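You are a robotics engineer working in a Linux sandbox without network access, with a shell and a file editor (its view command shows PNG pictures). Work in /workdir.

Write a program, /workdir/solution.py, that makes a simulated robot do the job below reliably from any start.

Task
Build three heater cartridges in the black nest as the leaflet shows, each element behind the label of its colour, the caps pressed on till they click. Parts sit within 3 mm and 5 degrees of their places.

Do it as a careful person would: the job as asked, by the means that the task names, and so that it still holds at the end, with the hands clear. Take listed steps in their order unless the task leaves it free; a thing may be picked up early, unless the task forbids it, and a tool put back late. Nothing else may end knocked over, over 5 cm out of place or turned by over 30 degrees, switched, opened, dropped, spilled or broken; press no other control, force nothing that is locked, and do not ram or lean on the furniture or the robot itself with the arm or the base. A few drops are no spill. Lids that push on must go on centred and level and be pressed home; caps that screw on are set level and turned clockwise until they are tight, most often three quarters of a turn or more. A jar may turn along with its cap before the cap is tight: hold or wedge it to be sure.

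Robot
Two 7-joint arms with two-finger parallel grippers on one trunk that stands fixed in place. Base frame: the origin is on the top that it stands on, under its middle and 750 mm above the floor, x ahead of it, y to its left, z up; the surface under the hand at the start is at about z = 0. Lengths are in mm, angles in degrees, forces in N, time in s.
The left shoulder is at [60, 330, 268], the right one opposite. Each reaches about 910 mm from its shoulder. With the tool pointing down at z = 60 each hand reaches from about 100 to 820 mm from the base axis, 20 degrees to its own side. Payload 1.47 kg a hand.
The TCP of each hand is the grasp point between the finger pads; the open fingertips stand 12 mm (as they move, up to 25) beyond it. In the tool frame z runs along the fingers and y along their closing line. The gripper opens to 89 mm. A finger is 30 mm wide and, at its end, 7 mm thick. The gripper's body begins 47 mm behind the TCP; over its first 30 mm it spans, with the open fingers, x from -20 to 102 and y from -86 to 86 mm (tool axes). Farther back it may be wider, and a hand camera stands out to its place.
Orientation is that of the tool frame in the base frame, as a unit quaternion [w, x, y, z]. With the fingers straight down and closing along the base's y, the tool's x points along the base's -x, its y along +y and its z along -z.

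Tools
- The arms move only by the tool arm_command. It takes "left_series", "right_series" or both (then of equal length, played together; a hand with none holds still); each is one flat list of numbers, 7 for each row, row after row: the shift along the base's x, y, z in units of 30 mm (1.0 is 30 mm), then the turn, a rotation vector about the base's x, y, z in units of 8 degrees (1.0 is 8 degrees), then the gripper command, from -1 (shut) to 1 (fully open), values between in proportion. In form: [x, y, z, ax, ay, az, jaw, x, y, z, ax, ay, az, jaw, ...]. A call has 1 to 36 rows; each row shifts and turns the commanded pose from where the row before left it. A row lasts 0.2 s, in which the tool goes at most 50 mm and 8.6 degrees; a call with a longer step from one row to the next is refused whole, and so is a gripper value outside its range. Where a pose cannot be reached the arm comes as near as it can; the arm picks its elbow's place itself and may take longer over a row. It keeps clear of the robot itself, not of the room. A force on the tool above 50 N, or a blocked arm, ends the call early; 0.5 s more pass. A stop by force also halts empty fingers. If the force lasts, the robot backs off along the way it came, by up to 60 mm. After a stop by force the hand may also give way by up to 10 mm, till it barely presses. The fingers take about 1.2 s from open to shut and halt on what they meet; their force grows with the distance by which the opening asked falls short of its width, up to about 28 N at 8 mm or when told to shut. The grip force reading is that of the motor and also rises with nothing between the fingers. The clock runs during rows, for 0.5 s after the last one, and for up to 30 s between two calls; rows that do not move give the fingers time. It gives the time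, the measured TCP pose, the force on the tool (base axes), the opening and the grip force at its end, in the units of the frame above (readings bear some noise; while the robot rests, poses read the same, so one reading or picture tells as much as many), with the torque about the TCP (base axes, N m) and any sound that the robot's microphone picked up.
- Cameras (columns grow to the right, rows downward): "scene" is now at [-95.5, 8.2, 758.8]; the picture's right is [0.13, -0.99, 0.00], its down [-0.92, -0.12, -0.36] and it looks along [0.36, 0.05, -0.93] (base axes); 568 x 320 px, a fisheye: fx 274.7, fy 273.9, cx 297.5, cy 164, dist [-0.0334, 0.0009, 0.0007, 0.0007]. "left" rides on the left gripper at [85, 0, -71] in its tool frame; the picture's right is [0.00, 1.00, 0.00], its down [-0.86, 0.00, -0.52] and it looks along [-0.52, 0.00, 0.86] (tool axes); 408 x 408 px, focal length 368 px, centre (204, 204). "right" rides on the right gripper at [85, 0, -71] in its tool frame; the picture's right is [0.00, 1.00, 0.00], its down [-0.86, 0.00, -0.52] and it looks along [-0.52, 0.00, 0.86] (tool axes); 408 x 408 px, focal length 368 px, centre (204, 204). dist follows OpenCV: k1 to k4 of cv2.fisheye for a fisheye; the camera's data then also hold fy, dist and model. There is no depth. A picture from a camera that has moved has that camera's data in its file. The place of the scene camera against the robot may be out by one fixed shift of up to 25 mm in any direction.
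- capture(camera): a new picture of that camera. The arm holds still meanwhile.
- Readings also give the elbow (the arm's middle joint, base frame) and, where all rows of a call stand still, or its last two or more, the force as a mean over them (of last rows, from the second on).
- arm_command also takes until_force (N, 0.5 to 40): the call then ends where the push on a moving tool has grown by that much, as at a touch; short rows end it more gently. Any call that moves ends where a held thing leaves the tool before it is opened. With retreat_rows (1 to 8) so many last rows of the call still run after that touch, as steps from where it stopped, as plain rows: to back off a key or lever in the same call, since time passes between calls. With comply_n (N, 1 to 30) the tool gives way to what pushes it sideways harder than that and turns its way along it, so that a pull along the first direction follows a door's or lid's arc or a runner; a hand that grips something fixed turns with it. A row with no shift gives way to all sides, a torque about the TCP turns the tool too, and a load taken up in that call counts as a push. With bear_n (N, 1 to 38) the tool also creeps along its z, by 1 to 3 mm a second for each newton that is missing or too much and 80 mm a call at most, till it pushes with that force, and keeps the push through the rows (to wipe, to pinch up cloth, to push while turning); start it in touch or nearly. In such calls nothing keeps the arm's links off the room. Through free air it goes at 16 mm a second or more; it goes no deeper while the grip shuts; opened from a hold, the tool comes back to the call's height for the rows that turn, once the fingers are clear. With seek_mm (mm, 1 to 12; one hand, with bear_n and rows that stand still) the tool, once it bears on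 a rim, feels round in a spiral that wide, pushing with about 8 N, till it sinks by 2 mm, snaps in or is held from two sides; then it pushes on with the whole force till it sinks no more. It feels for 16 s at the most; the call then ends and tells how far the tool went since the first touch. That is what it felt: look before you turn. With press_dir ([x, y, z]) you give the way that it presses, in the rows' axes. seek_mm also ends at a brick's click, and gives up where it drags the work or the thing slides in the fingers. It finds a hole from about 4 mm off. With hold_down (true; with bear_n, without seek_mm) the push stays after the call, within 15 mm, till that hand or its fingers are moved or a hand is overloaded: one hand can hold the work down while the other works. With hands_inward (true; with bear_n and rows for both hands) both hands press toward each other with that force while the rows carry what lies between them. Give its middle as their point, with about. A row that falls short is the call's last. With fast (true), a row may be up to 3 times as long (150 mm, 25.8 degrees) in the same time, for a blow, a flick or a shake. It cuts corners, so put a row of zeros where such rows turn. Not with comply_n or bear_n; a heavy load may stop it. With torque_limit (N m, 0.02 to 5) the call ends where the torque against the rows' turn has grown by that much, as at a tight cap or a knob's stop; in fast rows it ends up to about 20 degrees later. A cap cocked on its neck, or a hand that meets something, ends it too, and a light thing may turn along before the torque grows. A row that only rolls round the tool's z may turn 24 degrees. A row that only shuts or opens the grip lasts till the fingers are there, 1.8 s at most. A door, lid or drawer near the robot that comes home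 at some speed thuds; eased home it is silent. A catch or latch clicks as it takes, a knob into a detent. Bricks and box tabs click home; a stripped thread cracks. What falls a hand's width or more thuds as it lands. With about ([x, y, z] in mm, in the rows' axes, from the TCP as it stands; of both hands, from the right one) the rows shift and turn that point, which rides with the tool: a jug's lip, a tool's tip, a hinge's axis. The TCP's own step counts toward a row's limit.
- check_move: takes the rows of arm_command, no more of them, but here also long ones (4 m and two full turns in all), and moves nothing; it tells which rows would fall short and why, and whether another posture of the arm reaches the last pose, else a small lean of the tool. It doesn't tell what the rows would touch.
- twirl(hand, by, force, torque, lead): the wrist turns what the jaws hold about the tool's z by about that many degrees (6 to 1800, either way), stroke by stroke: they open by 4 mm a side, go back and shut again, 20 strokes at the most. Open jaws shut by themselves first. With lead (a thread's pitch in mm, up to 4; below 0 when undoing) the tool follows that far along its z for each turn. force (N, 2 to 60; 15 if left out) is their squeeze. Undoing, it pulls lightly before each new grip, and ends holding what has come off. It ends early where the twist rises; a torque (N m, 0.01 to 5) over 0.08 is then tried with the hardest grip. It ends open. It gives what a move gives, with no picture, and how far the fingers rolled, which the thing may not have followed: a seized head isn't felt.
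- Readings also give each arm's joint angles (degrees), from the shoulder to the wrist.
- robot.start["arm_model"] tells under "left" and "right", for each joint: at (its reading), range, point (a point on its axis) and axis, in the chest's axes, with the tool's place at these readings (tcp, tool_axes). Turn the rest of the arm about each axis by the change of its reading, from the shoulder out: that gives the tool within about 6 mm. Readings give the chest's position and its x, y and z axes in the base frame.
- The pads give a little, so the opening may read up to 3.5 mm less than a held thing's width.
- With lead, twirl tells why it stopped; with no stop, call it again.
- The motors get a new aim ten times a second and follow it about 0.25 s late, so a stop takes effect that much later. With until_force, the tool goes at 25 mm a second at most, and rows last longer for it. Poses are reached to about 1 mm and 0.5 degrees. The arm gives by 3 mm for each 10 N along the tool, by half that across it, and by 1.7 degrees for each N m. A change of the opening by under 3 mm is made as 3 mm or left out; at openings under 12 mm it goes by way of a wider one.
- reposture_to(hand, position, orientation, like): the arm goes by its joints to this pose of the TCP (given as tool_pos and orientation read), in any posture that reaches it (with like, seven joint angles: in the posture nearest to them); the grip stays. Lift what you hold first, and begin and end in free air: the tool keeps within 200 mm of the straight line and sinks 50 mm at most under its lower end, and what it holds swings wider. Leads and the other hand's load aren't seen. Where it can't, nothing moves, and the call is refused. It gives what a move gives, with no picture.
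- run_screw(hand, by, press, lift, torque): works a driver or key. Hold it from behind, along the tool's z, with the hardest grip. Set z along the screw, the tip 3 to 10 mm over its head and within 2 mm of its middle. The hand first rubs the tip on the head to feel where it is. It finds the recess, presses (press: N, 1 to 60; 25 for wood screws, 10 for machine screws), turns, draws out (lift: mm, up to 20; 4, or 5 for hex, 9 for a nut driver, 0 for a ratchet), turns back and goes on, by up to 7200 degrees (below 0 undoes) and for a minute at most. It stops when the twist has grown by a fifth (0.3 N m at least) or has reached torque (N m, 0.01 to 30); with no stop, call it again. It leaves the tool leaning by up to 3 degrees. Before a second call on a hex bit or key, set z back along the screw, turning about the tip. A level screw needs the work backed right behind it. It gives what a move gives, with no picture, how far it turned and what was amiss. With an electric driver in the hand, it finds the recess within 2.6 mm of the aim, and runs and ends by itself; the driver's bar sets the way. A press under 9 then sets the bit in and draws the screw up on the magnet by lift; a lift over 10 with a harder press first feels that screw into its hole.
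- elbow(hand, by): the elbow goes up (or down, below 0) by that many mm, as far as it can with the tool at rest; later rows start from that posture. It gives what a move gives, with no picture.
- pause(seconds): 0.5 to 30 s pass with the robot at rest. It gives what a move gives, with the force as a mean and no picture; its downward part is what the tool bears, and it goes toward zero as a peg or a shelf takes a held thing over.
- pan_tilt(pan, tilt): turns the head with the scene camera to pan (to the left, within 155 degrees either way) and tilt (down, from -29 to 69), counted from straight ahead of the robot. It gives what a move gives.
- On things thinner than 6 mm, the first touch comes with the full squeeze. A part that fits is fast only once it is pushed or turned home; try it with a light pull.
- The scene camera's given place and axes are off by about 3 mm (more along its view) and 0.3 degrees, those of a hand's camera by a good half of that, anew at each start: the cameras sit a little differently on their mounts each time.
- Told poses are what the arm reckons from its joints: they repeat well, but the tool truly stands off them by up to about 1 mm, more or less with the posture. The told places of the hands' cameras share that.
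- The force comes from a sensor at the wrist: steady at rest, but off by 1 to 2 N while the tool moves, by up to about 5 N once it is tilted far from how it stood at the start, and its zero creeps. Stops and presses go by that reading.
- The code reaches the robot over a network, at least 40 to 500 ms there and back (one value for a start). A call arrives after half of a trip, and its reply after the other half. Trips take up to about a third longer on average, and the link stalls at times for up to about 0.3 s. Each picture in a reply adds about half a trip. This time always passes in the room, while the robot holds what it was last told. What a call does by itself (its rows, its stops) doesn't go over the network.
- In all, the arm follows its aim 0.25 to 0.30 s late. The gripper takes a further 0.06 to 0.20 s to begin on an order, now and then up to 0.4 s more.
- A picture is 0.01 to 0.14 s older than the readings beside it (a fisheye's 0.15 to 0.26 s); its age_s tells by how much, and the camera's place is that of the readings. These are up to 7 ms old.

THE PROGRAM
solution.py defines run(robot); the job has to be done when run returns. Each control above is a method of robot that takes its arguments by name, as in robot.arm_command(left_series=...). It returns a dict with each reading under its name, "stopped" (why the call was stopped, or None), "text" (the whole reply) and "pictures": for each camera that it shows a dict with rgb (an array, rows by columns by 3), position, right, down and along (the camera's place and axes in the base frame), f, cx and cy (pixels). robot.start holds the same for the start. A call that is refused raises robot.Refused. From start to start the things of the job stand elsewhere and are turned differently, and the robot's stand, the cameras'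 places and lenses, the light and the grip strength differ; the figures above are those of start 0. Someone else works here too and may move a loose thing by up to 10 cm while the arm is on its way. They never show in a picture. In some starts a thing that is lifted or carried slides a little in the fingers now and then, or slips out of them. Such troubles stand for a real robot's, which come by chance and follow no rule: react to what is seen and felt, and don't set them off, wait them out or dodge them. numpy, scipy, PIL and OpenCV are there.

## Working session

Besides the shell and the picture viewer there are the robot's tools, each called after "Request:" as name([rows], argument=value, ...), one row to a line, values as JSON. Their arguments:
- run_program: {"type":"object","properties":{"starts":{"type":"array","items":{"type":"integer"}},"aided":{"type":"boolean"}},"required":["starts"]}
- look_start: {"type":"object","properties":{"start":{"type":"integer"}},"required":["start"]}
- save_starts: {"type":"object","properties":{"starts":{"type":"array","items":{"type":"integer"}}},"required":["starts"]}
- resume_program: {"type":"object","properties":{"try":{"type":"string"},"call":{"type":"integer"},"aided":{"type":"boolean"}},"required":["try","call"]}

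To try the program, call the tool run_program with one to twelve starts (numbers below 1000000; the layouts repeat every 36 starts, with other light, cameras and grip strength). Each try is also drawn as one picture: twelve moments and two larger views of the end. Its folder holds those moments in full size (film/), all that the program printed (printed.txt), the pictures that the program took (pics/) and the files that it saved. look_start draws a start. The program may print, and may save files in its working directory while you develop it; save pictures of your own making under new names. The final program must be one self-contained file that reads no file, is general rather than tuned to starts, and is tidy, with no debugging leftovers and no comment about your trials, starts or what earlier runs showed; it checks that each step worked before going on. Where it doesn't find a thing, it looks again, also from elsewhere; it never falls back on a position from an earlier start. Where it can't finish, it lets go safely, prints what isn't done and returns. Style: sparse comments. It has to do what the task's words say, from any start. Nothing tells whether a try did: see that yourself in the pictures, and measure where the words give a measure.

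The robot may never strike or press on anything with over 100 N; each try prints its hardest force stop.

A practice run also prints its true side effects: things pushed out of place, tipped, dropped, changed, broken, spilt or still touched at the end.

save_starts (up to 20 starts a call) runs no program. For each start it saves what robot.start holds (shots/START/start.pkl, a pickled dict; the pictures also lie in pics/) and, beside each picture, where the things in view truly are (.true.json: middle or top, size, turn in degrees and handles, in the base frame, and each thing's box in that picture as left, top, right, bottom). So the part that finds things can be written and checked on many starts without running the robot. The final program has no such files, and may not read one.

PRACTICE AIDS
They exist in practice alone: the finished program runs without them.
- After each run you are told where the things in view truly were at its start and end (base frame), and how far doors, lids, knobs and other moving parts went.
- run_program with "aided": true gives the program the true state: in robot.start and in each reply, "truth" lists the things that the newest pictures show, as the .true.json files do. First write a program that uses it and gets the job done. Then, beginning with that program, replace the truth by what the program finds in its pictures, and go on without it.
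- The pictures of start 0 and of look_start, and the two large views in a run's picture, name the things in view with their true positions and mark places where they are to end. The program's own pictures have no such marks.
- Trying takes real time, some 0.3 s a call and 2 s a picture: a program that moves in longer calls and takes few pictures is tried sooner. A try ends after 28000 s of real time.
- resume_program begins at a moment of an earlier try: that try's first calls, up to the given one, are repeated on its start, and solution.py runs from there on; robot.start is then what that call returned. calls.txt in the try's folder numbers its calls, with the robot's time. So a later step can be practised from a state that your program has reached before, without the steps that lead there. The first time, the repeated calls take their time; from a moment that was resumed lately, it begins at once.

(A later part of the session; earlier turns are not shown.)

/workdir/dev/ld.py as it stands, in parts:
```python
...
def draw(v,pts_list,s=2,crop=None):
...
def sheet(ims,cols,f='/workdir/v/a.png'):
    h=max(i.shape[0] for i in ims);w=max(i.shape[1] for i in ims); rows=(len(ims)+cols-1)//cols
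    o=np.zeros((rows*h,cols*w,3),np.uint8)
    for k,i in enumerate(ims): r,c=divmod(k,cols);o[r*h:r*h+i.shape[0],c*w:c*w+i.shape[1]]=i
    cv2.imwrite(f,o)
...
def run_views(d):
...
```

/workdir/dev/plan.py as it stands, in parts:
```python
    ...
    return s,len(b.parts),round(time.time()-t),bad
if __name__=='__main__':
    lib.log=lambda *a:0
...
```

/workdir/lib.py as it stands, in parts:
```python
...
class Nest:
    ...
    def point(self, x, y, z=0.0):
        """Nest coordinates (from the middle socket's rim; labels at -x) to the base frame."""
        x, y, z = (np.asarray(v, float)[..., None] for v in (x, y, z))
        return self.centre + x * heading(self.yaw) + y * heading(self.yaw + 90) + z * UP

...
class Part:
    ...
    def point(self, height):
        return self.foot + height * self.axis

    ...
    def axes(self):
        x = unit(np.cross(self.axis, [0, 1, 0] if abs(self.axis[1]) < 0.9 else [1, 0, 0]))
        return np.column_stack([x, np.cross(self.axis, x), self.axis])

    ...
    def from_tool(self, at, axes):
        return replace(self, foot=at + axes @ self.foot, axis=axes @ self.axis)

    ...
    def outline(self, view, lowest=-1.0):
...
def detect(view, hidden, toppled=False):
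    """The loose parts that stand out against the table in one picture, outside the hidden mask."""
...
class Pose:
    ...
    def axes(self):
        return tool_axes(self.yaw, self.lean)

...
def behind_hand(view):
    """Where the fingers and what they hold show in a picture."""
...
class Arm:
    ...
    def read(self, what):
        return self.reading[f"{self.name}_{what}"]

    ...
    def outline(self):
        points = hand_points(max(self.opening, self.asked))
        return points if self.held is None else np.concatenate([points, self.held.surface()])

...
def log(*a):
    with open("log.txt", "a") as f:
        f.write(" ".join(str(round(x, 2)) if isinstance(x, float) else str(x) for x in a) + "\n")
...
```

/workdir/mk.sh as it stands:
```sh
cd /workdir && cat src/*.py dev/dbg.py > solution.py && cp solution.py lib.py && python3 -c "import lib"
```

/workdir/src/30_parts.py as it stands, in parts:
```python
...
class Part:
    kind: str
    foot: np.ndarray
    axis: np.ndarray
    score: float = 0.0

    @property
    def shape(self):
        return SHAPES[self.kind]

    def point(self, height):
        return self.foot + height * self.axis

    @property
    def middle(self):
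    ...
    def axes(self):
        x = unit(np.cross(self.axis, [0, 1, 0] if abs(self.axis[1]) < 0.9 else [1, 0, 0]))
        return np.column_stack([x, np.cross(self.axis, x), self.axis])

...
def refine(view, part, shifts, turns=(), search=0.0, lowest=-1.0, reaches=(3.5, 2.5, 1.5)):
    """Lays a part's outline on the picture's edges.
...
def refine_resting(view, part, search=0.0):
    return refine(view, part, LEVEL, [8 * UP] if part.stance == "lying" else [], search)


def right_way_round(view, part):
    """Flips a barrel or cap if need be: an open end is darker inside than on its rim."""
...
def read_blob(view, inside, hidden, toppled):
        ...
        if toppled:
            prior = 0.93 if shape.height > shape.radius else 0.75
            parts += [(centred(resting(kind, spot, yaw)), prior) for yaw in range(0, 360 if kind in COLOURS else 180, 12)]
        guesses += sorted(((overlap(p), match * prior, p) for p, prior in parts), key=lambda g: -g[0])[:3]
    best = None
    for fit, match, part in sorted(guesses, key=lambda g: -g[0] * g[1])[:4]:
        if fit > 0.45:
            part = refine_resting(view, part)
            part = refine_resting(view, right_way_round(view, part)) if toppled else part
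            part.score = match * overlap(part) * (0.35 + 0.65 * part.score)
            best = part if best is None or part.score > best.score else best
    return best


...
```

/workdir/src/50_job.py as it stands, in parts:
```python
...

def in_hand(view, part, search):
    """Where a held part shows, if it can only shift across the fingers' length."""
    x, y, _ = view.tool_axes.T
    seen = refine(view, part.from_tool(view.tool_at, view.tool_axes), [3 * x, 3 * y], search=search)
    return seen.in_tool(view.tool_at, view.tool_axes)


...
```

View /workdir/v/a.png

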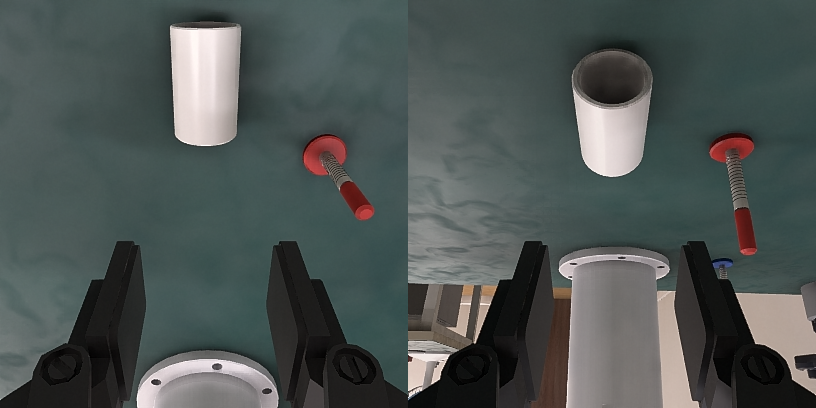

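```bash
cd /workdir && grep -v "^mouth" runs/017_start53/log.txt | grep -B12 -A2 "^DROPPED" | cut -c1-220; grep -v "^mouth" runs/017_start53/log.txt | grep -E "^(pick|DROP|looked|confirm by|BUILT|aside|refused|check)" | cut -c1-190
```

```text
left at [  8.5 178.3 119.4] err [-0.44  0.24 -0.82] F [-0.1, 0.7, -0.3] w 49.5 0.0 t 151.7 gap 766 
left at [ 25.8 197.8  53.6] err [-0.42  0.61  0.55] F [-0.1, 0.4, -0.1] w 49.5 0.1 t 155.4 gap 785 
left at [ 25.7 197.8  53.7] err [-0.52  0.61  0.65] F [0.0, 0.5, 0.2] w 31.5 27.3 t 157.6 gap 785 
PIC 30 left
held [10.78  0.   52.93] [-0.36  0.   -0.93] seen [-0.21 -0.3   0.  ] 0.71
left at [ 26.1 197.4 153.1] err [-0.12  0.21  0.05] F [-0.7, 0.4, -0.7] w 31.5 27.3 t 160.1 gap 787 
aside Pose(at=array([138.58,  88.47,  53.27]), yaw=-72.0, lean=21.05255255644349) upright [135.81  96.99  26.  ]
refused Pose(at=array([  9.74,  44.41, 200.  ]), yaw=np.float64(-127.77070397010755), lean=0.0) [100.02 -34.99   0.   152.81   0.    62.19 -27.74] it found no way there; nothing moved
refused Pose(at=array([  9.74,  44.41, 200.  ]), yaw=np.float64(-127.77070397010755), lean=0.0) [100.02 -34.99   0.   152.81   0.    62.19 -27.74] it found no way there; nothing moved
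refused Pose(at=array([  1.06,  -4.83, 380.  ]), yaw=np.float64(-127.77070397010755), lean=0.0) [100.02 -25.68   0.   116.64   0.    89.03 -27.74] it found no way there; nothing moved
swing [100. -26.   0. 117.   0.  89. -28.] [-1. -5.  0. 11. -2. -1.  6.]
left at [ 19.6  34.8 328.5] err [ 18.54  39.63 -51.5 ] F [0.3, -0.1, 0.0] w 24.0 0.0 t 164.0 gap 679 heard: thud | stopped (left hand): the held thing left the tool; the commanded pose is now the measured one
DROPPED barrel [ 20.41  35.96 299.83]
left at [ 20.   35.5 326.1] err [ 0.4  0.7 -2.4] F [0.1, 0.2, -0.1] w 44.1 0.1 t 165.4 gap 679 
swing [ 98. -35.   0. 132.   0.  83. -24.] [-0.  0.  0. -0.  0.  0. -0.]
pick barrel upright [171.15 144.47  -0.  ] left -59.1 0 cost 22.42 back 0
confirm by edges barrel [171.15 144.47  -0.  ] [171.84 145.26  -0.  ] 0.8 5801 []
BUILT barrel 2
pick barrel upright [286.48 153.2    0.  ] left -37.99 0 cost 22.61 back 45
BUILT barrel 1
pick barrel upright [115.87 201.37  -0.  ] left -66.56 18 cost 54.72 back 20
confirm by edges barrel [115.87 201.37  -0.  ] [116.64 201.65  -0.  ] 0.85 7823 []
looked at [116.64 201.65  26.  ] [('barrel', 'upright', [33.0, 206.0], 0.73), ('blue', 'upright', [206.0, 270.0], 0.78), ('seal', 'upright', [162.0, 15.0], 0.75)] MISSING []
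pick barrel upright [ 33.46 205.53   0.  ] left -132.08 21 cost 63.46 back 20
refused Pose(at=array([  9.74,  44.41, 200.  ]), yaw=np.float64(-127.00768467459068), lean=0.0) [100.02 -34.99   0.   152.8    0.    62.19 -26.97] it found no way there; nothing moved
refused Pose(at=array([  9.74,  44.41, 200.  ]), yaw=np.float64(-127.00768467459068), lean=0.0) [100.02 -34.99   0.   152.8    0.    62.19 -26.97] it found no way there; nothing moved
aside Pose(at=array([138.58,  88.47,  53.27]), yaw=-72.0, lean=21.05255255644349) upright [135.81  96.99  26.  ]
refused Pose(at=array([  9.74,  44.41, 200.  ]), yaw=np.float64(-127.77070397010755), lean=0.0) [100.02 -34.99   0.   152.81   0.    62.19 -27.74] it found no way there; nothing moved
refused Pose(at=array([  9.74,  44.41, 200.  ]), yaw=np.float64(-127.77070397010755), lean=0.0) [100.02 -34.99   0.   152.81   0.    62.19 -27.74] it found no way there; nothing moved
refused Pose(at=array([  1.06,  -4.83, 380.  ]), yaw=np.float64(-127.77070397010755), lean=0.0) [100.02 -25.68   0.   116.64   0.    89.03 -27.74] it found no way there; nothing moved
DROPPED barrel [ 20.41  35.96 299.83]
looked at [ 20.41  35.96 299.83] [('barrel', 'upright', [53.0, 61.0], 0.59), ('seal', 'upright', [163.0, 15.0], 0.78)] MISSING []
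pick barrel upright [52.72 60.59  0.  ] left 43.43 21 cost 76.72 back 0
confirm by edges barrel [52.72 60.59  0.  ] [53.36 60.32  0.  ] 0.91 6895 []
looked at [52.72 60.59 26.  ] [('barrel', 'upright', [53.0, 60.0], 0.57), ('seal', 'upright', [163.0, 15.0], 0.78)] MISSING []
pick barrel upright [52.55 60.49  0.  ] right 46.11 18 cost 85.89 back 20
confirm by edges barrel [52.55 60.49  0.  ] [53.39 60.27  0.  ] 0.78 7786 [('barrel', 0.49)]
aside Pose(at=array([134.33,  90.99,  53.27]), yaw=80.0, lean=18.210248700211945) upright [133.03  83.62  26.  ]
pick barrel upright [133.03  83.62   0.  ] left -73.51 0 cost 27.85 back 20
BUILT barrel 0
pick yellow upright [328.73 253.83   0.  ] left -15.83 0 cost 22.28 back 45
BUILT yellow 1
pick red upright [407.97 190.6    0.  ] left -21.84 0 cost 26.11 back 45
BUILT red 2
pick blue upright [204.47 269.71   0.  ] left -22.67 12 cost 49.39 back 0
aside Pose(at=array([288.55, 228.29,  76.87]), yaw=-24.0, lean=11.953862954077639) upright [283.92 230.35  33.  ]
pick blue upright [283.92 230.35   0.  ] left -24.0 0 cost 20.93 back 20
BUILT blue 0
pick wick upright [ 260.66 -233.14    0.  ] right 40.78 0 cost 25.88 back 0
looked at [ 260.35 -231.64   20.  ] [('wick', 'upright', [262.0, -232.0], 0.76), ('cap', 'upright', [314.0, -279.0], 0.9), ('seal', 'upright', [201.0, -292.0], 0.93), ('wick', 'upright', [14
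pick wick upright [ 262.42 -232.3     0.  ] right -4.22 0 cost 21.3 back 0
looked at [ 260.88 -231.92   20.  ] [('wick', 'upright', [263.0, -233.0], 0.76), ('cap', 'upright', [316.0, -280.0], 0.84), ('seal', 'upright', [201.0, -292.0], 0.93), ('wick', 'upright', [1
pick wick upright [ 262.73 -232.69    0.  ] right -34.35 0 cost 22.97 back 0
looked at [ 261.05 -232.31   20.  ] [('wick', 'upright', [263.0, -232.0], 0.78), ('cap', 'upright', [316.0, -280.0], 0.82), ('seal', 'upright', [201.0, -292.0], 0.95), ('wick', 'upright', [1
pick wick upright [ 263.3  -232.47    0.  ] right 70.64 0 cost 23.63 back 0
BUILT wick 0
pick wick upright [ 147.38 -191.83    0.  ] right 12.72 15 cost 57.29 back 20
aside Pose(at=array([ 170.21, -104.23,   52.46]), yaw=64.0, lean=15.049214444137602) upright [ 167.5 -109.8   20. ]
pick wick upright [ 167.5 -109.8    0. ] right 64.0 0 cost 20.93 back 20
BUILT wick 1
pick wick upright [  95.12 -173.92    0.  ] right 77.35 12 cost 49.51 back 0
aside Pose(at=array([137.38, -92.16,  52.84]), yaw=72.0, lean=11.980747396921208) upright [135.81 -96.99  20.  ]
pick wick upright [135.81 -96.99   0.  ] right 72.0 0 cost 20.91 back 20
BUILT wick 2
pick seal upright [162.54  14.9    0.  ] right 73.46 0 cost 25.51 back 45
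BUILT seal 0
pick seal upright [ 200.67 -292.22    0.  ] right 15.05 18 cost 54.94 back 20
aside Pose(at=array([ 265.47, -458.33,   30.35]), yaw=-32.0, lean=18.139297447931238) upright [ 267.87 -459.83    4.  ]
pick seal upright [ 267.87 -459.83    0.  ] right -32.0 0 cost 20.92 back 20
BUILT seal 1
pick seal upright [350.16  39.45  -0.  ] right 6.86 0 cost 55.86 back 45
BUILT seal 2
pick cap upright [ 313.06 -364.11    0.  ] right -7.68 0 cost 23.64 back 20
BUILT cap 0
pick cap upright [ 314.04 -278.94    0.  ] right -48.63 0 cost 24.81 back 45
BUILT cap 1
pick cap upright [ 247.51 -358.18    0.  ] right -8.55 9 cost 50.01 back 20
aside Pose(at=array([ 297.52, -363.37,   27.61]), yaw=-8.0, lean=8.813166140964611) upright [ 302.72 -364.1     8.  ]
pick cap upright [ 302.72 -364.1     0.  ] right -8.0 0 cost 20.92 back 20
BUILT cap 2
```

```bash
cd /workdir/dev; python3 - <<'E'
from ld import *
V=run_views('/workdir/runs/017_start7')
v=V[-1]; ims=[]
rw=lib.right_way_round
def spy(view,part):
    r=rw(view,part)
    if part.kind=='barrel':
        print(part.foot,part.axis,part.score,'->',r.axis)
        o=part.outline(view); ims.append(draw(v,[part.foot+o.points@part.axes.T],3,(part.middle,85)))
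    return r
lib.right_way_round=spy; lib.log=lambda *a:print(*a)
print([(p.kind,p.foot,p.axis,p.score) for p in lib.detect(v,lib.behind_hand(v),True)])
sheet(ims,3)
E
```

```text
mouth barrel lying 0.78 1.53
[311.12 366.99  16.  ] [0.99 0.14 0.  ] 0.8270882500542535 -> [0.99 0.14 0.  ]
mouth barrel lying 0.77 1.06
[311.2  369.39  16.  ] [1.   0.05 0.  ] 0.3682872446338136 -> [-1.   -0.05 -0.  ]
mouth barrel lying 0.76 0.82
[312.85 361.21  16.  ] [0.95 0.33 0.  ] 0.2706692886352539 -> [-0.95 -0.33 -0.  ]
[('barrel', array([362.67, 374.13,  16.  ]), array([-0.99, -0.14,  0.  ]), np.float64(0.8564301306025487)), ('red', array([303.16, 296.54,   0.  ]), array([0., 0., 1.]), np.float64(0.7695272489849218))]
```

View /workdir/v/a.png

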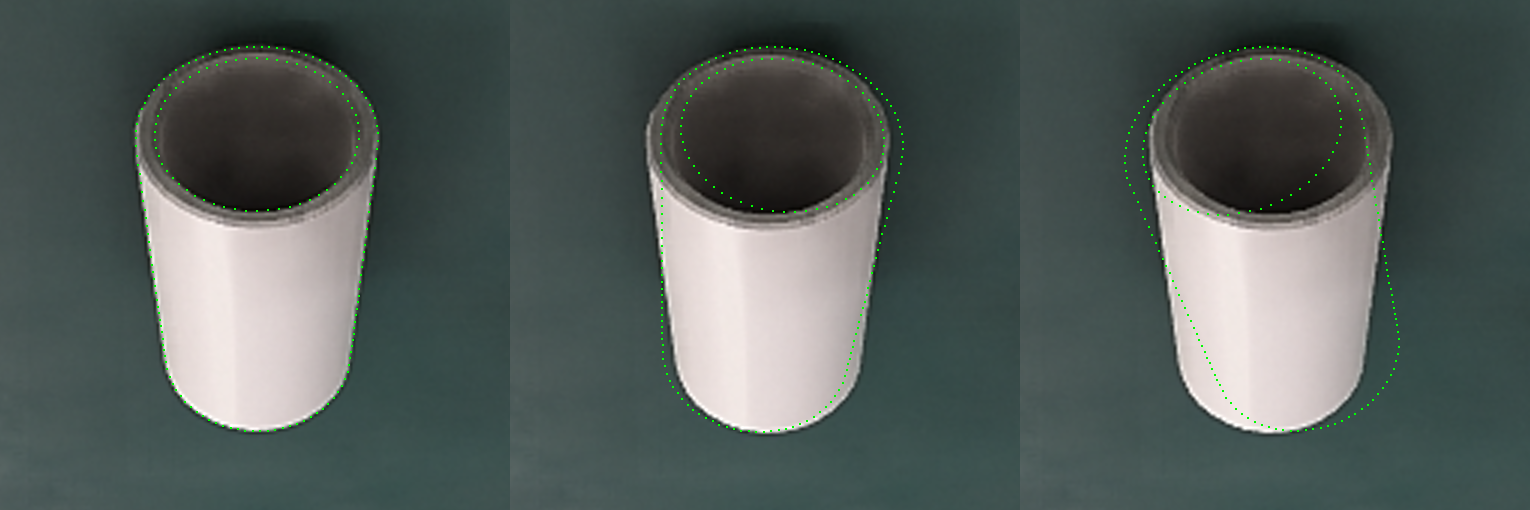

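```bash
cd /workdir && grep -v "^mouth" runs/017_start53/log.txt | grep -A10 "^pick wick upright \[ 26[02]" | cut -c1-170 | head -36; for d in runs/017_start{39,40,41,44,45,46,49,51} runs/016_start{12,14,16,29,31,32,33}; do grep "^held" $d/log.txt | tr -d '[]' | awk -v d=$d '{if ($12<0.42 || $9>1.5 || $9<-1.5) printf "%s:%s/%s/%s/%s ", substr(d,15),$4,$9,$10,$12}'; done
```

```text
pick wick upright [ 260.66 -233.14    0.  ] right 40.78 0 cost 25.88 back 0
swing [-25. -37.   0. 133.   0.  84.   1.] [ 0.  0. -0. -0.  0.  0.  0.]
left at [322.9 452.5 330.8] err [-0.03 -0.06  0.8 ] F [-0.2, 0.3, 0.2] w 19.5 0.0 t 357.6 gap 843 
swing [ 26. -47.  -0. 172.  -0.  55. -15.] [-0.  0.  1.  0.  0. -0.  0.]
right at [ 259.9 -233.3  124.4] err [-0.76 -0.16 -0.6 ] F [-0.3, -0.2, 0.2] w 44.1 0.1 t 359.5 gap 164 
PIC 54 right
confirm wick [ 260.66 -233.14    0.  ] [ 260.35 -231.64   -0.  ] upright 0.95
right at [ 260.2 -232.2  124.8] err [-0.15 -0.56 -0.2 ] F [-0.1, -0.3, 0.2] w 44.1 0.1 t 362.3 gap 164 
right at [ 260.4 -231.7   52.9] err [ 0.05 -0.06 -0.16] F [-0.2, -0.1, 0.2] w 44.1 0.1 t 366.0 gap 197 
right at [ 260.5 -231.7   53.3] err [ 0.15 -0.06  0.24] F [-0.2, -0.1, 0.5] w 19.5 5.5 t 368.2 gap 196 
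PIC 55 right
--
pick wick upright [ 262.42 -232.3     0.  ] right -4.22 0 cost 21.3 back 0
swing [ 26. -46.   0. 172.  -0.  54.  30.] [-1.  0.  1. -0.  1. -0. -1.]
right at [ 262.6 -232.2  125.2] err [0.18 0.1  0.2 ] F [-0.1, -0.1, 0.1] w 42.3 0.1 t 376.6 gap 166 
PIC 57 right
confirm wick [ 262.42 -232.3     0.  ] [ 260.88 -231.92    0.  ] upright 0.95
right at [ 260.8 -232.4  125.1] err [-0.08 -0.48  0.1 ] F [-0.1, -0.3, -0.1] w 42.3 0.0 t 379.7 gap 165 
right at [ 260.6 -232.1   53.2] err [-0.28 -0.18  0.14] F [-0.1, -0.3, 0.0] w 42.3 0.1 t 383.4 gap 198 
right at [ 260.5 -232.2   53.1] err [-0.38 -0.28  0.04] F [-0.1, -0.3, 0.9] w 20.1 6.0 t 385.0 gap 198 
PIC 58 right
held [ 0.59  0.   52.87] [-0.  0. -1.] seen [-3.98 -0.68  0.  ] 0.48
right at [ 260.5 -232.2   53.1] err [-0.38 -0.28  0.04] F [-0.2, -0.4, 0.1] w 42.3 0.1 t 387.2 gap 198 
--
pick wick upright [ 262.73 -232.69    0.  ] right -34.35 0 cost 22.97 back 0
swing [ 26. -46.   0. 172.  -0.  54.  60.] [-0.  0.  0. -0.  0. -0.  0.]
right at [ 262.6 -232.6  125. ] err [-0.13  0.09  0.  ] F [0.0, -0.4, 0.1] w 42.3 0.1 t 394.2 gap 165 
PIC 60 right
confirm wick [ 262.73 -232.69    0.  ] [ 261.05 -232.31   -0.  ] upright 0.95
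right at [ 260.7 -232.6  125.1] err [-0.35 -0.29  0.1 ] F [0.0, -0.1, -0.1] w 42.3 0.1 t 396.8 gap 164 
right at [ 261.2 -232.3   52.7] err [ 0.15  0.01 -0.36] F [0.0, -0.1, 0.2] w 42.3 0.1 t 400.5 gap 198 
right at [ 261.2 -232.3   53.1] err [0.15 0.01 0.04] F [-0.2, -0.2, 0.3] w 19.5 6.4 t 402.6 gap 197 
PIC 61 right
held [ 0.12  0.   53.1 ] [-0.  0. -1.] seen [-4.39 -0.71  0.  ] 0.47
right at [ 261.2 -232.3   53.1] err [0.15 0.01 0.04] F [-0.1, -0.1, 0.1] w 42.3 0.2 t 404.4 gap 197 
39:76.6/-1.51/0.17/0.75 39:53.62/-2.17/0.43/0.49 40:53.45/0.14/-0.75/0.38 40:52.95/0.5/-1.44/0.41 41:53.56/-0.4/-2.37/0.41 41:53.31/0.08/0.61/0.41 44:76.92/-1.52/-0.04/0.65 45:53.45/0.37/-2.08/0.39 45:53.1/0.37/-0.7/0.4 49:52.94/0.26/1.16/0.35 49:51.62/0.14/-1.69/0.4 51:74.49/-2.04/0.04/0.74 12:53.31/-1.83/-0.23/0.39 14:76.78/-1.62/-0.25/0.75 14:54.02/-1.94/0.36/0.43 14:52.79/0.2/-0.49/0.41 29:53.11/-2.65/0.58/0.39 29:53.57/0.66/-0.25/0.39 31:77.43/-1.58/-0.44/0.63 33:53.38/-4.68/0.32/0.38 
```

```bash
cd /workdir/dev; cat > t_held.py <<'E'
from ld import *
import re
def held_views(d):
    V={v.n:v for v in run_views(d)}; L=open(d+'/log.txt').read(); out=[]
    for m in re.finditer(r"pick (\w+) (\w+)(?:(?!pick ).*\n)*?PIC (\d+) \w+\nheld \[(.*?)\] \[(.*?)\] seen \[(.*?)\] (\S+)\n((?:(?!pick |PIC ).*\n)*PIC (\d+) \w+\nin hand)?",L):
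        out.append((V[int(m[3])],lib.Part(m[1],np.array(m[4].split(),float),np.array(m[5].split(),float)),np.array(m[6].split(),float),float(m[7]),V[int(m[9])] if m[9] else None))
    return out
if __name__=='__main__':
    ims=[]
    for d in ('017_start53','016_start14','017_start49'):
        for v,h,seen,sc,v2 in held_views('/workdir/runs/'+d):
            if h.kind=='wick' and len(ims)<12:
                p=h.from_tool(v.tool_at,v.tool_axes); o=p.outline(v)
                im=draw(v,[p.foot+o.points@p.axes.T],2,(p.point(30),85)); cv2.putText(im,f'{d[9:]} {seen[:2]} {sc}',(2,14),0,.5,(0,255,255)); ims.append(im)
    sheet(ims,4)
E
python3 t_held.py
```

```text
(no output)
```

View /workdir/v/a.png

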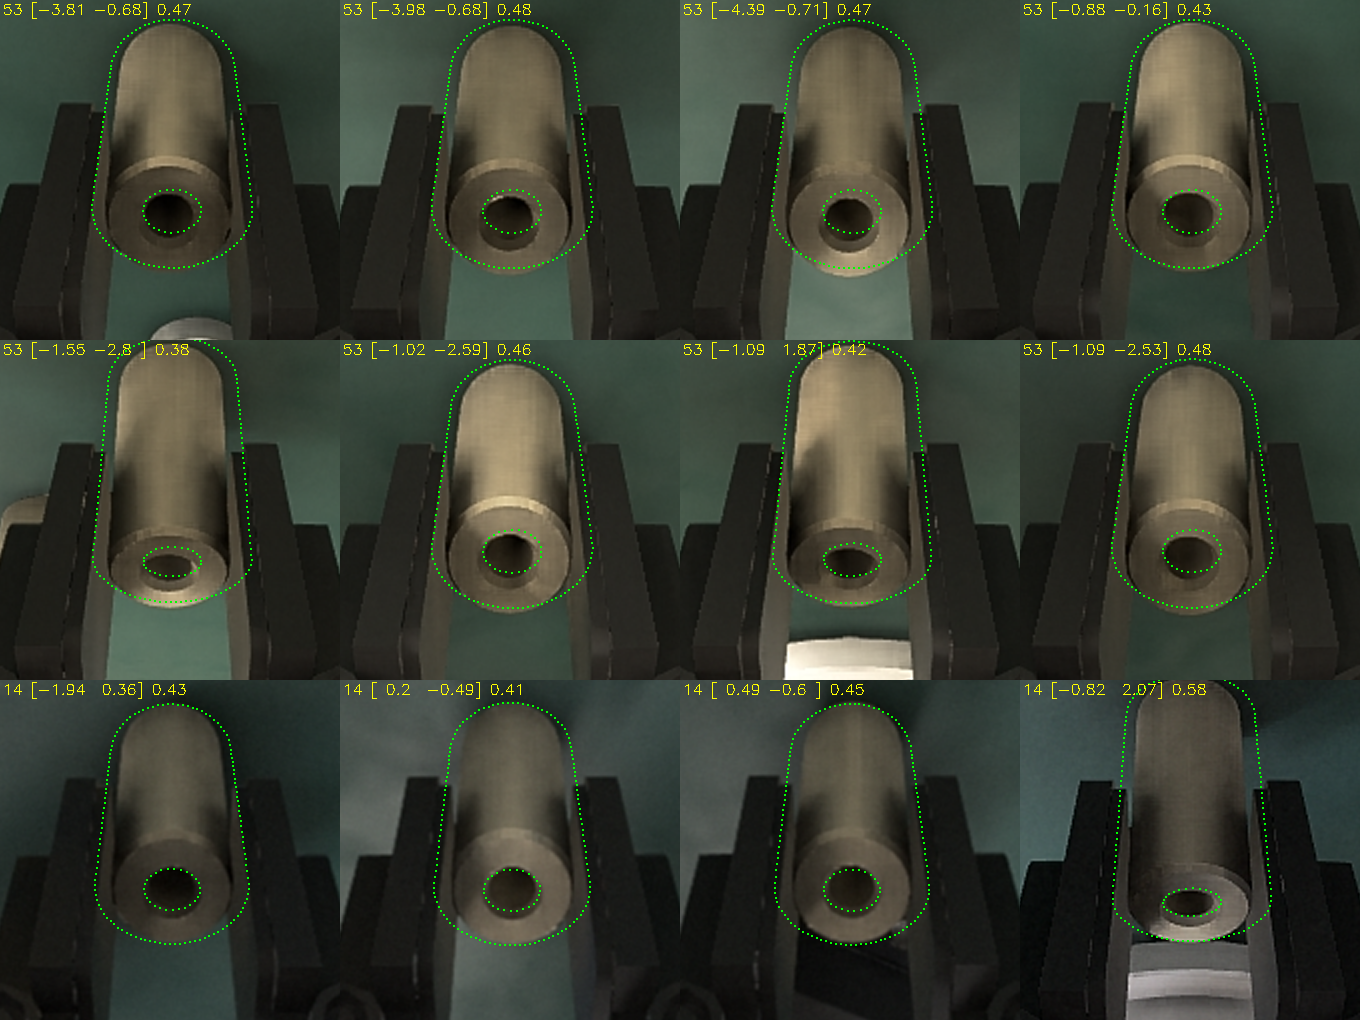

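```bash
cd /workdir && python3 - <<'E'
def sub(f,a,b):
    s=open('src/'+f).read(); assert s.count(a)==1,(f,a,s.count(a)); open('src/'+f,'w').write(s.replace(a,b))
sub('30_parts.py',"    score: float = 0.0\n","    score: float = 0.0\n    squash: np.ndarray = 0.0   # strain of a soft part in a grip, as a matrix\n")
sub('30_parts.py',"        return np.column_stack([x, np.cross(self.axis, x), self.axis])","        return (np.eye(3) - self.squash) @ np.column_stack([x, np.cross(self.axis, x), self.axis])")
sub('30_parts.py',"""            part = refine_resting(view, right_way_round(view, part)) if toppled else part
""","")
sub('30_parts.py',"""            best = part if best is None or part.score > best.score else best
    return best
""","""            best = part if best is None or part.score > best.score else best
    return right_way_round(view, best) if toppled and best is not None else best
""")
sub('50_job.py',"""    seen = refine(view, part.from_tool(view.tool_at, view.tool_axes), [3 * x, 3 * y], search=search)
""","""    strain = np.clip(1 - (view.opening + SQ0) / part.shape.grip_width, 0, 0.3)
    part = replace(part.from_tool(view.tool_at, view.tool_axes), squash=strain * (np.outer(y, y) - SQ1 * np.outer(x, x)))
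    seen = refine(view, part, [3 * x, 3 * y], search=search)
""")
sub('50_job.py',"def in_hand(","SQ0, SQ1 = 0.5, 0.0\ndef in_hand(")
E
sh mk.sh; cd dev; cat > t_held2.py <<'E'
from t_held import *
H=[]
for d in sorted(glob.glob('/workdir/runs/017_start[3-5]?')+glob.glob('/workdir/runs/016_start[1-3]?')): H+=[(d[-2:],)+h for h in held_views(d) if h[1].kind in('wick','seal')]
for a,b in ((9,0),(0.5,0),(0,0.3),(0,0.5),(-.7,.3),(.7,.3)):
    lib.SQ0,lib.SQ1=a,b
    for kind in('wick','seal'):
        R=[];D=[]
        for st,v,h,seen,sc,v2 in H:
            if h.kind!=kind: continue
            s=lib.in_hand(v,h,5.0); R.append([abs(s.foot[0]-h.foot[0]),abs(s.foot[1]),s.score])
            if v2 is not None:
                n=lib.in_hand(v2,s,2.0); D.append([abs(n.foot[0]-s.foot[0]),n.score/s.score])
        R=np.array(R);D=np.array(D)
        print(a,b,kind,len(R),'dx',np.percentile(R[:,0],[50,90,100]),'dy',np.percentile(R[:,1],[50,90,100]),'score',np.percentile(R[:,2],[0,10,50]),'again',np.sort(D[:,0])[-4:],D[:,1].min().round(2))
E
python3 t_held2.py
```

```text
9 0 wick 62 dx [0.39 2.   4.77] dy [2.07 2.48 2.79] score [0.34 0.39 0.47] again [0.64 0.95 1.85 2.42] 0.74
9 0 seal 62 dx [0.26 0.63 2.  ] dy [0.59 0.99 1.42] score [0.51 0.54 0.61] again [0.1  0.14 0.14 2.32] 0.73
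0.5 0 wick 62 dx [0.29 0.91 1.86] dy [0.17 0.4  0.62] score [0.59 0.83 0.92] again [0.15 0.18 0.19 0.37] 0.84
0.5 0 seal 62 dx [0.26 0.61 2.05] dy [0.16 0.47 0.53] score [0.69 0.82 0.9 ] again [0.1  0.13 0.21 2.56] 0.63
0 0.3 wick 62 dx [0.68 1.16 1.7 ] dy [0.18 0.42 0.56] score [0.57 0.68 0.77] again [0.28 0.32 0.33 0.41] 0.81
0 0.3 seal 62 dx [0.26 0.8  1.96] dy [0.17 0.43 0.62] score [0.48 0.61 0.77] again [0.29 0.29 0.3  2.58] 0.82
0 0.5 wick 62 dx [0.92 1.49 2.49] dy [0.17 0.41 0.55] score [0.59 0.63 0.71] again [0.55 0.67 0.68 1.29] 0.83
0 0.5 seal 62 dx [0.38 0.91 1.9 ] dy [0.17 0.43 0.61] score [0.46 0.61 0.7 ] again [0.26 0.35 0.4  0.76] 0.7
-0.7 0.3 wick 62 dx [0.88 1.41 1.96] dy [0.16 0.55 0.84] score [0.4  0.5  0.63] again [0.56 0.58 0.75 0.8 ] 0.76
-0.7 0.3 seal 62 dx [0.33 0.78 1.86] dy [0.16 0.5  0.66] score [0.39 0.57 0.66] again [0.28 0.28 0.29 2.53] 0.78
0.7 0.3 wick 62 dx [0.45 1.07 1.77] dy [0.18 0.43 0.75] score [0.47 0.69 0.81] again [0.42 0.48 0.5  0.74] 0.66
0.7 0.3 seal 62 dx [0.25 0.65 2.11] dy [0.15 0.45 0.53] score [0.62 0.71 0.87] again [0.2  0.24 0.35 1.93] 0.54
```

```bash
cd /workdir && python3 - <<'E'
def sub(f,a,b):
    s=open('src/'+f).read(); assert s.count(a)==1,(f,a,s.count(a)); open('src/'+f,'w').write(s.replace(a,b))
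sub('50_job.py',"SQ0, SQ1 = 0.5, 0.0\n","")
sub('50_job.py',"view.opening + SQ0","view.opening + 0.5")
sub('50_job.py',"strain * (np.outer(y, y) - SQ1 * np.outer(x, x))","strain * np.outer(y, y)")
E
sh mk.sh; cd dev; cat > t_held2.py <<'E'
from t_held import *
H=[]
for d in sorted(glob.glob('/workdir/runs/017_start[3-5]?')+glob.glob('/workdir/runs/016_start[1-3]?')): H+=[(d[-2:],)+h for h in held_views(d)]
ims=[]; S={}
for st,v,h,seen,sc,v2 in H:
    s=lib.in_hand(v,h,5.0); k=h.kind if h.kind not in lib.COLOURS else 'el'; S.setdefault(k,[[],[],[],[]]); S[k][0].append(s.score); S[k][1].append(abs(s.foot[0]-h.foot[0]))
    if v2 is None: continue
    n=lib.in_hand(v2,s,2.0); S[k][2].append(n.score); S[k][3].append(abs(n.foot[0]-s.foot[0]))
    if abs(n.foot[0]-s.foot[0])>0.9 or n.score<0.7*s.score:
        print(st,h.kind,v.n,(s.foot-h.foot)[:2],(n.foot-s.foot)[:2],round(s.score,2),round(n.score,2))
        for w,q in((v,s),(v2,n)):
            p=lib.replace(q.from_tool(w.tool_at,w.tool_axes),squash=0.0); o=p.outline(w)
            im=draw(w,[p.foot+o.points@p.axes.T],2,(p.point(p.shape.height*.7),75)); cv2.putText(im,f'{st} {w.n}',(2,14),0,.5,(0,255,255)); ims.append(im)
for k,v in S.items(): print(k,'score',np.percentile(v[0],[0,10,50]),'dx',np.percentile(v[1],[50,90,100]),'score2',np.percentile(v[2],[0,10,50]),'again',np.percentile(v[3],[50,90,100]))
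sheet(ims[:16],4)
E
python3 t_held2.py
```

```text
12 yellow 38 [-0.58 -0.09] [1.21 0.12] 0.58 0.6
12 blue 44 [-0.75  0.16] [1.4  0.03] 0.69 0.62
14 yellow 35 [-0.48 -0.1 ] [1.31 0.31] 0.68 0.67
14 red 45 [-1.22 -0.4 ] [0.97 0.17] 0.57 0.55
16 seal 65 [ 0.55 -0.21] [ 2.56 -0.06] 0.9 0.57
29 barrel 20 [0.07 0.24] [ 1.53 -0.03] 0.73 0.69
29 barrel 30 [0.14 0.21] [ 1.44 -0.01] 0.77 0.68
31 yellow 34 [-0.67 -0.11] [0.91 0.24] 0.68 0.72
31 blue 38 [-1.59 -0.44] [1.25 0.28] 0.64 0.58
32 yellow 34 [-0.4  -0.06] [1.27 0.29] 0.51 0.64
32 red 38 [-0.6 -0. ] [0.99 0.13] 0.58 0.63
32 blue 44 [-0.54  0.03] [1.22 0.56] 0.66 0.58
39 yellow 36 [-0.47 -0.11] [1.1  0.01] 0.79 0.7
41 red 32 [0.09 0.02] [1.18 0.01] 0.63 0.57
41 yellow 36 [-0.77 -0.26] [1.36 0.21] 0.73 0.52
41 blue 45 [-0.07 -0.02] [ 1.53 -0.14] 0.66 0.65
44 blue 42 [-1.51 -0.02] [1.3  0.19] 0.67 0.77
45 yellow 38 [-1.12  0.08] [ 0.98 -0.06] 0.78 0.65
46 yellow 34 [-0.15 -0.06] [ 0.93 -0.01] 0.74 0.73
51 yellow 32 [-0.85 -0.24] [ 1.2  -0.11] 0.66 0.71
51 red 36 [-1.04 -0.29] [ 1.41 -0.06] 0.72 0.73
53 yellow 41 [-1.16 -0.23] [1.59 0.01] 0.6 0.57
barrel score [0.62 0.67 0.72] dx [0.21 0.45 1.15] score2 [0.62 0.68 0.72] again [0.03 0.1  1.53]
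el score [0.45 0.57 0.68] dx [0.37 1.2  1.59] score2 [0.52 0.57 0.68] again [0.46 1.32 1.59]
wick score [0.59 0.83 0.92] dx [0.29 0.91 1.86] score2 [0.65 0.84 0.93] again [0.04 0.14 0.37]
seal score [0.69 0.82 0.9 ] dx [0.26 0.61 2.05] score2 [0.57 0.78 0.88] again [0.02 0.08 2.56]
cap score [0.45 0.54 0.6 ] dx [0.4  0.98 1.69] score2 [0.55 0.58 0.65] again [0.12 0.29 0.42]
```

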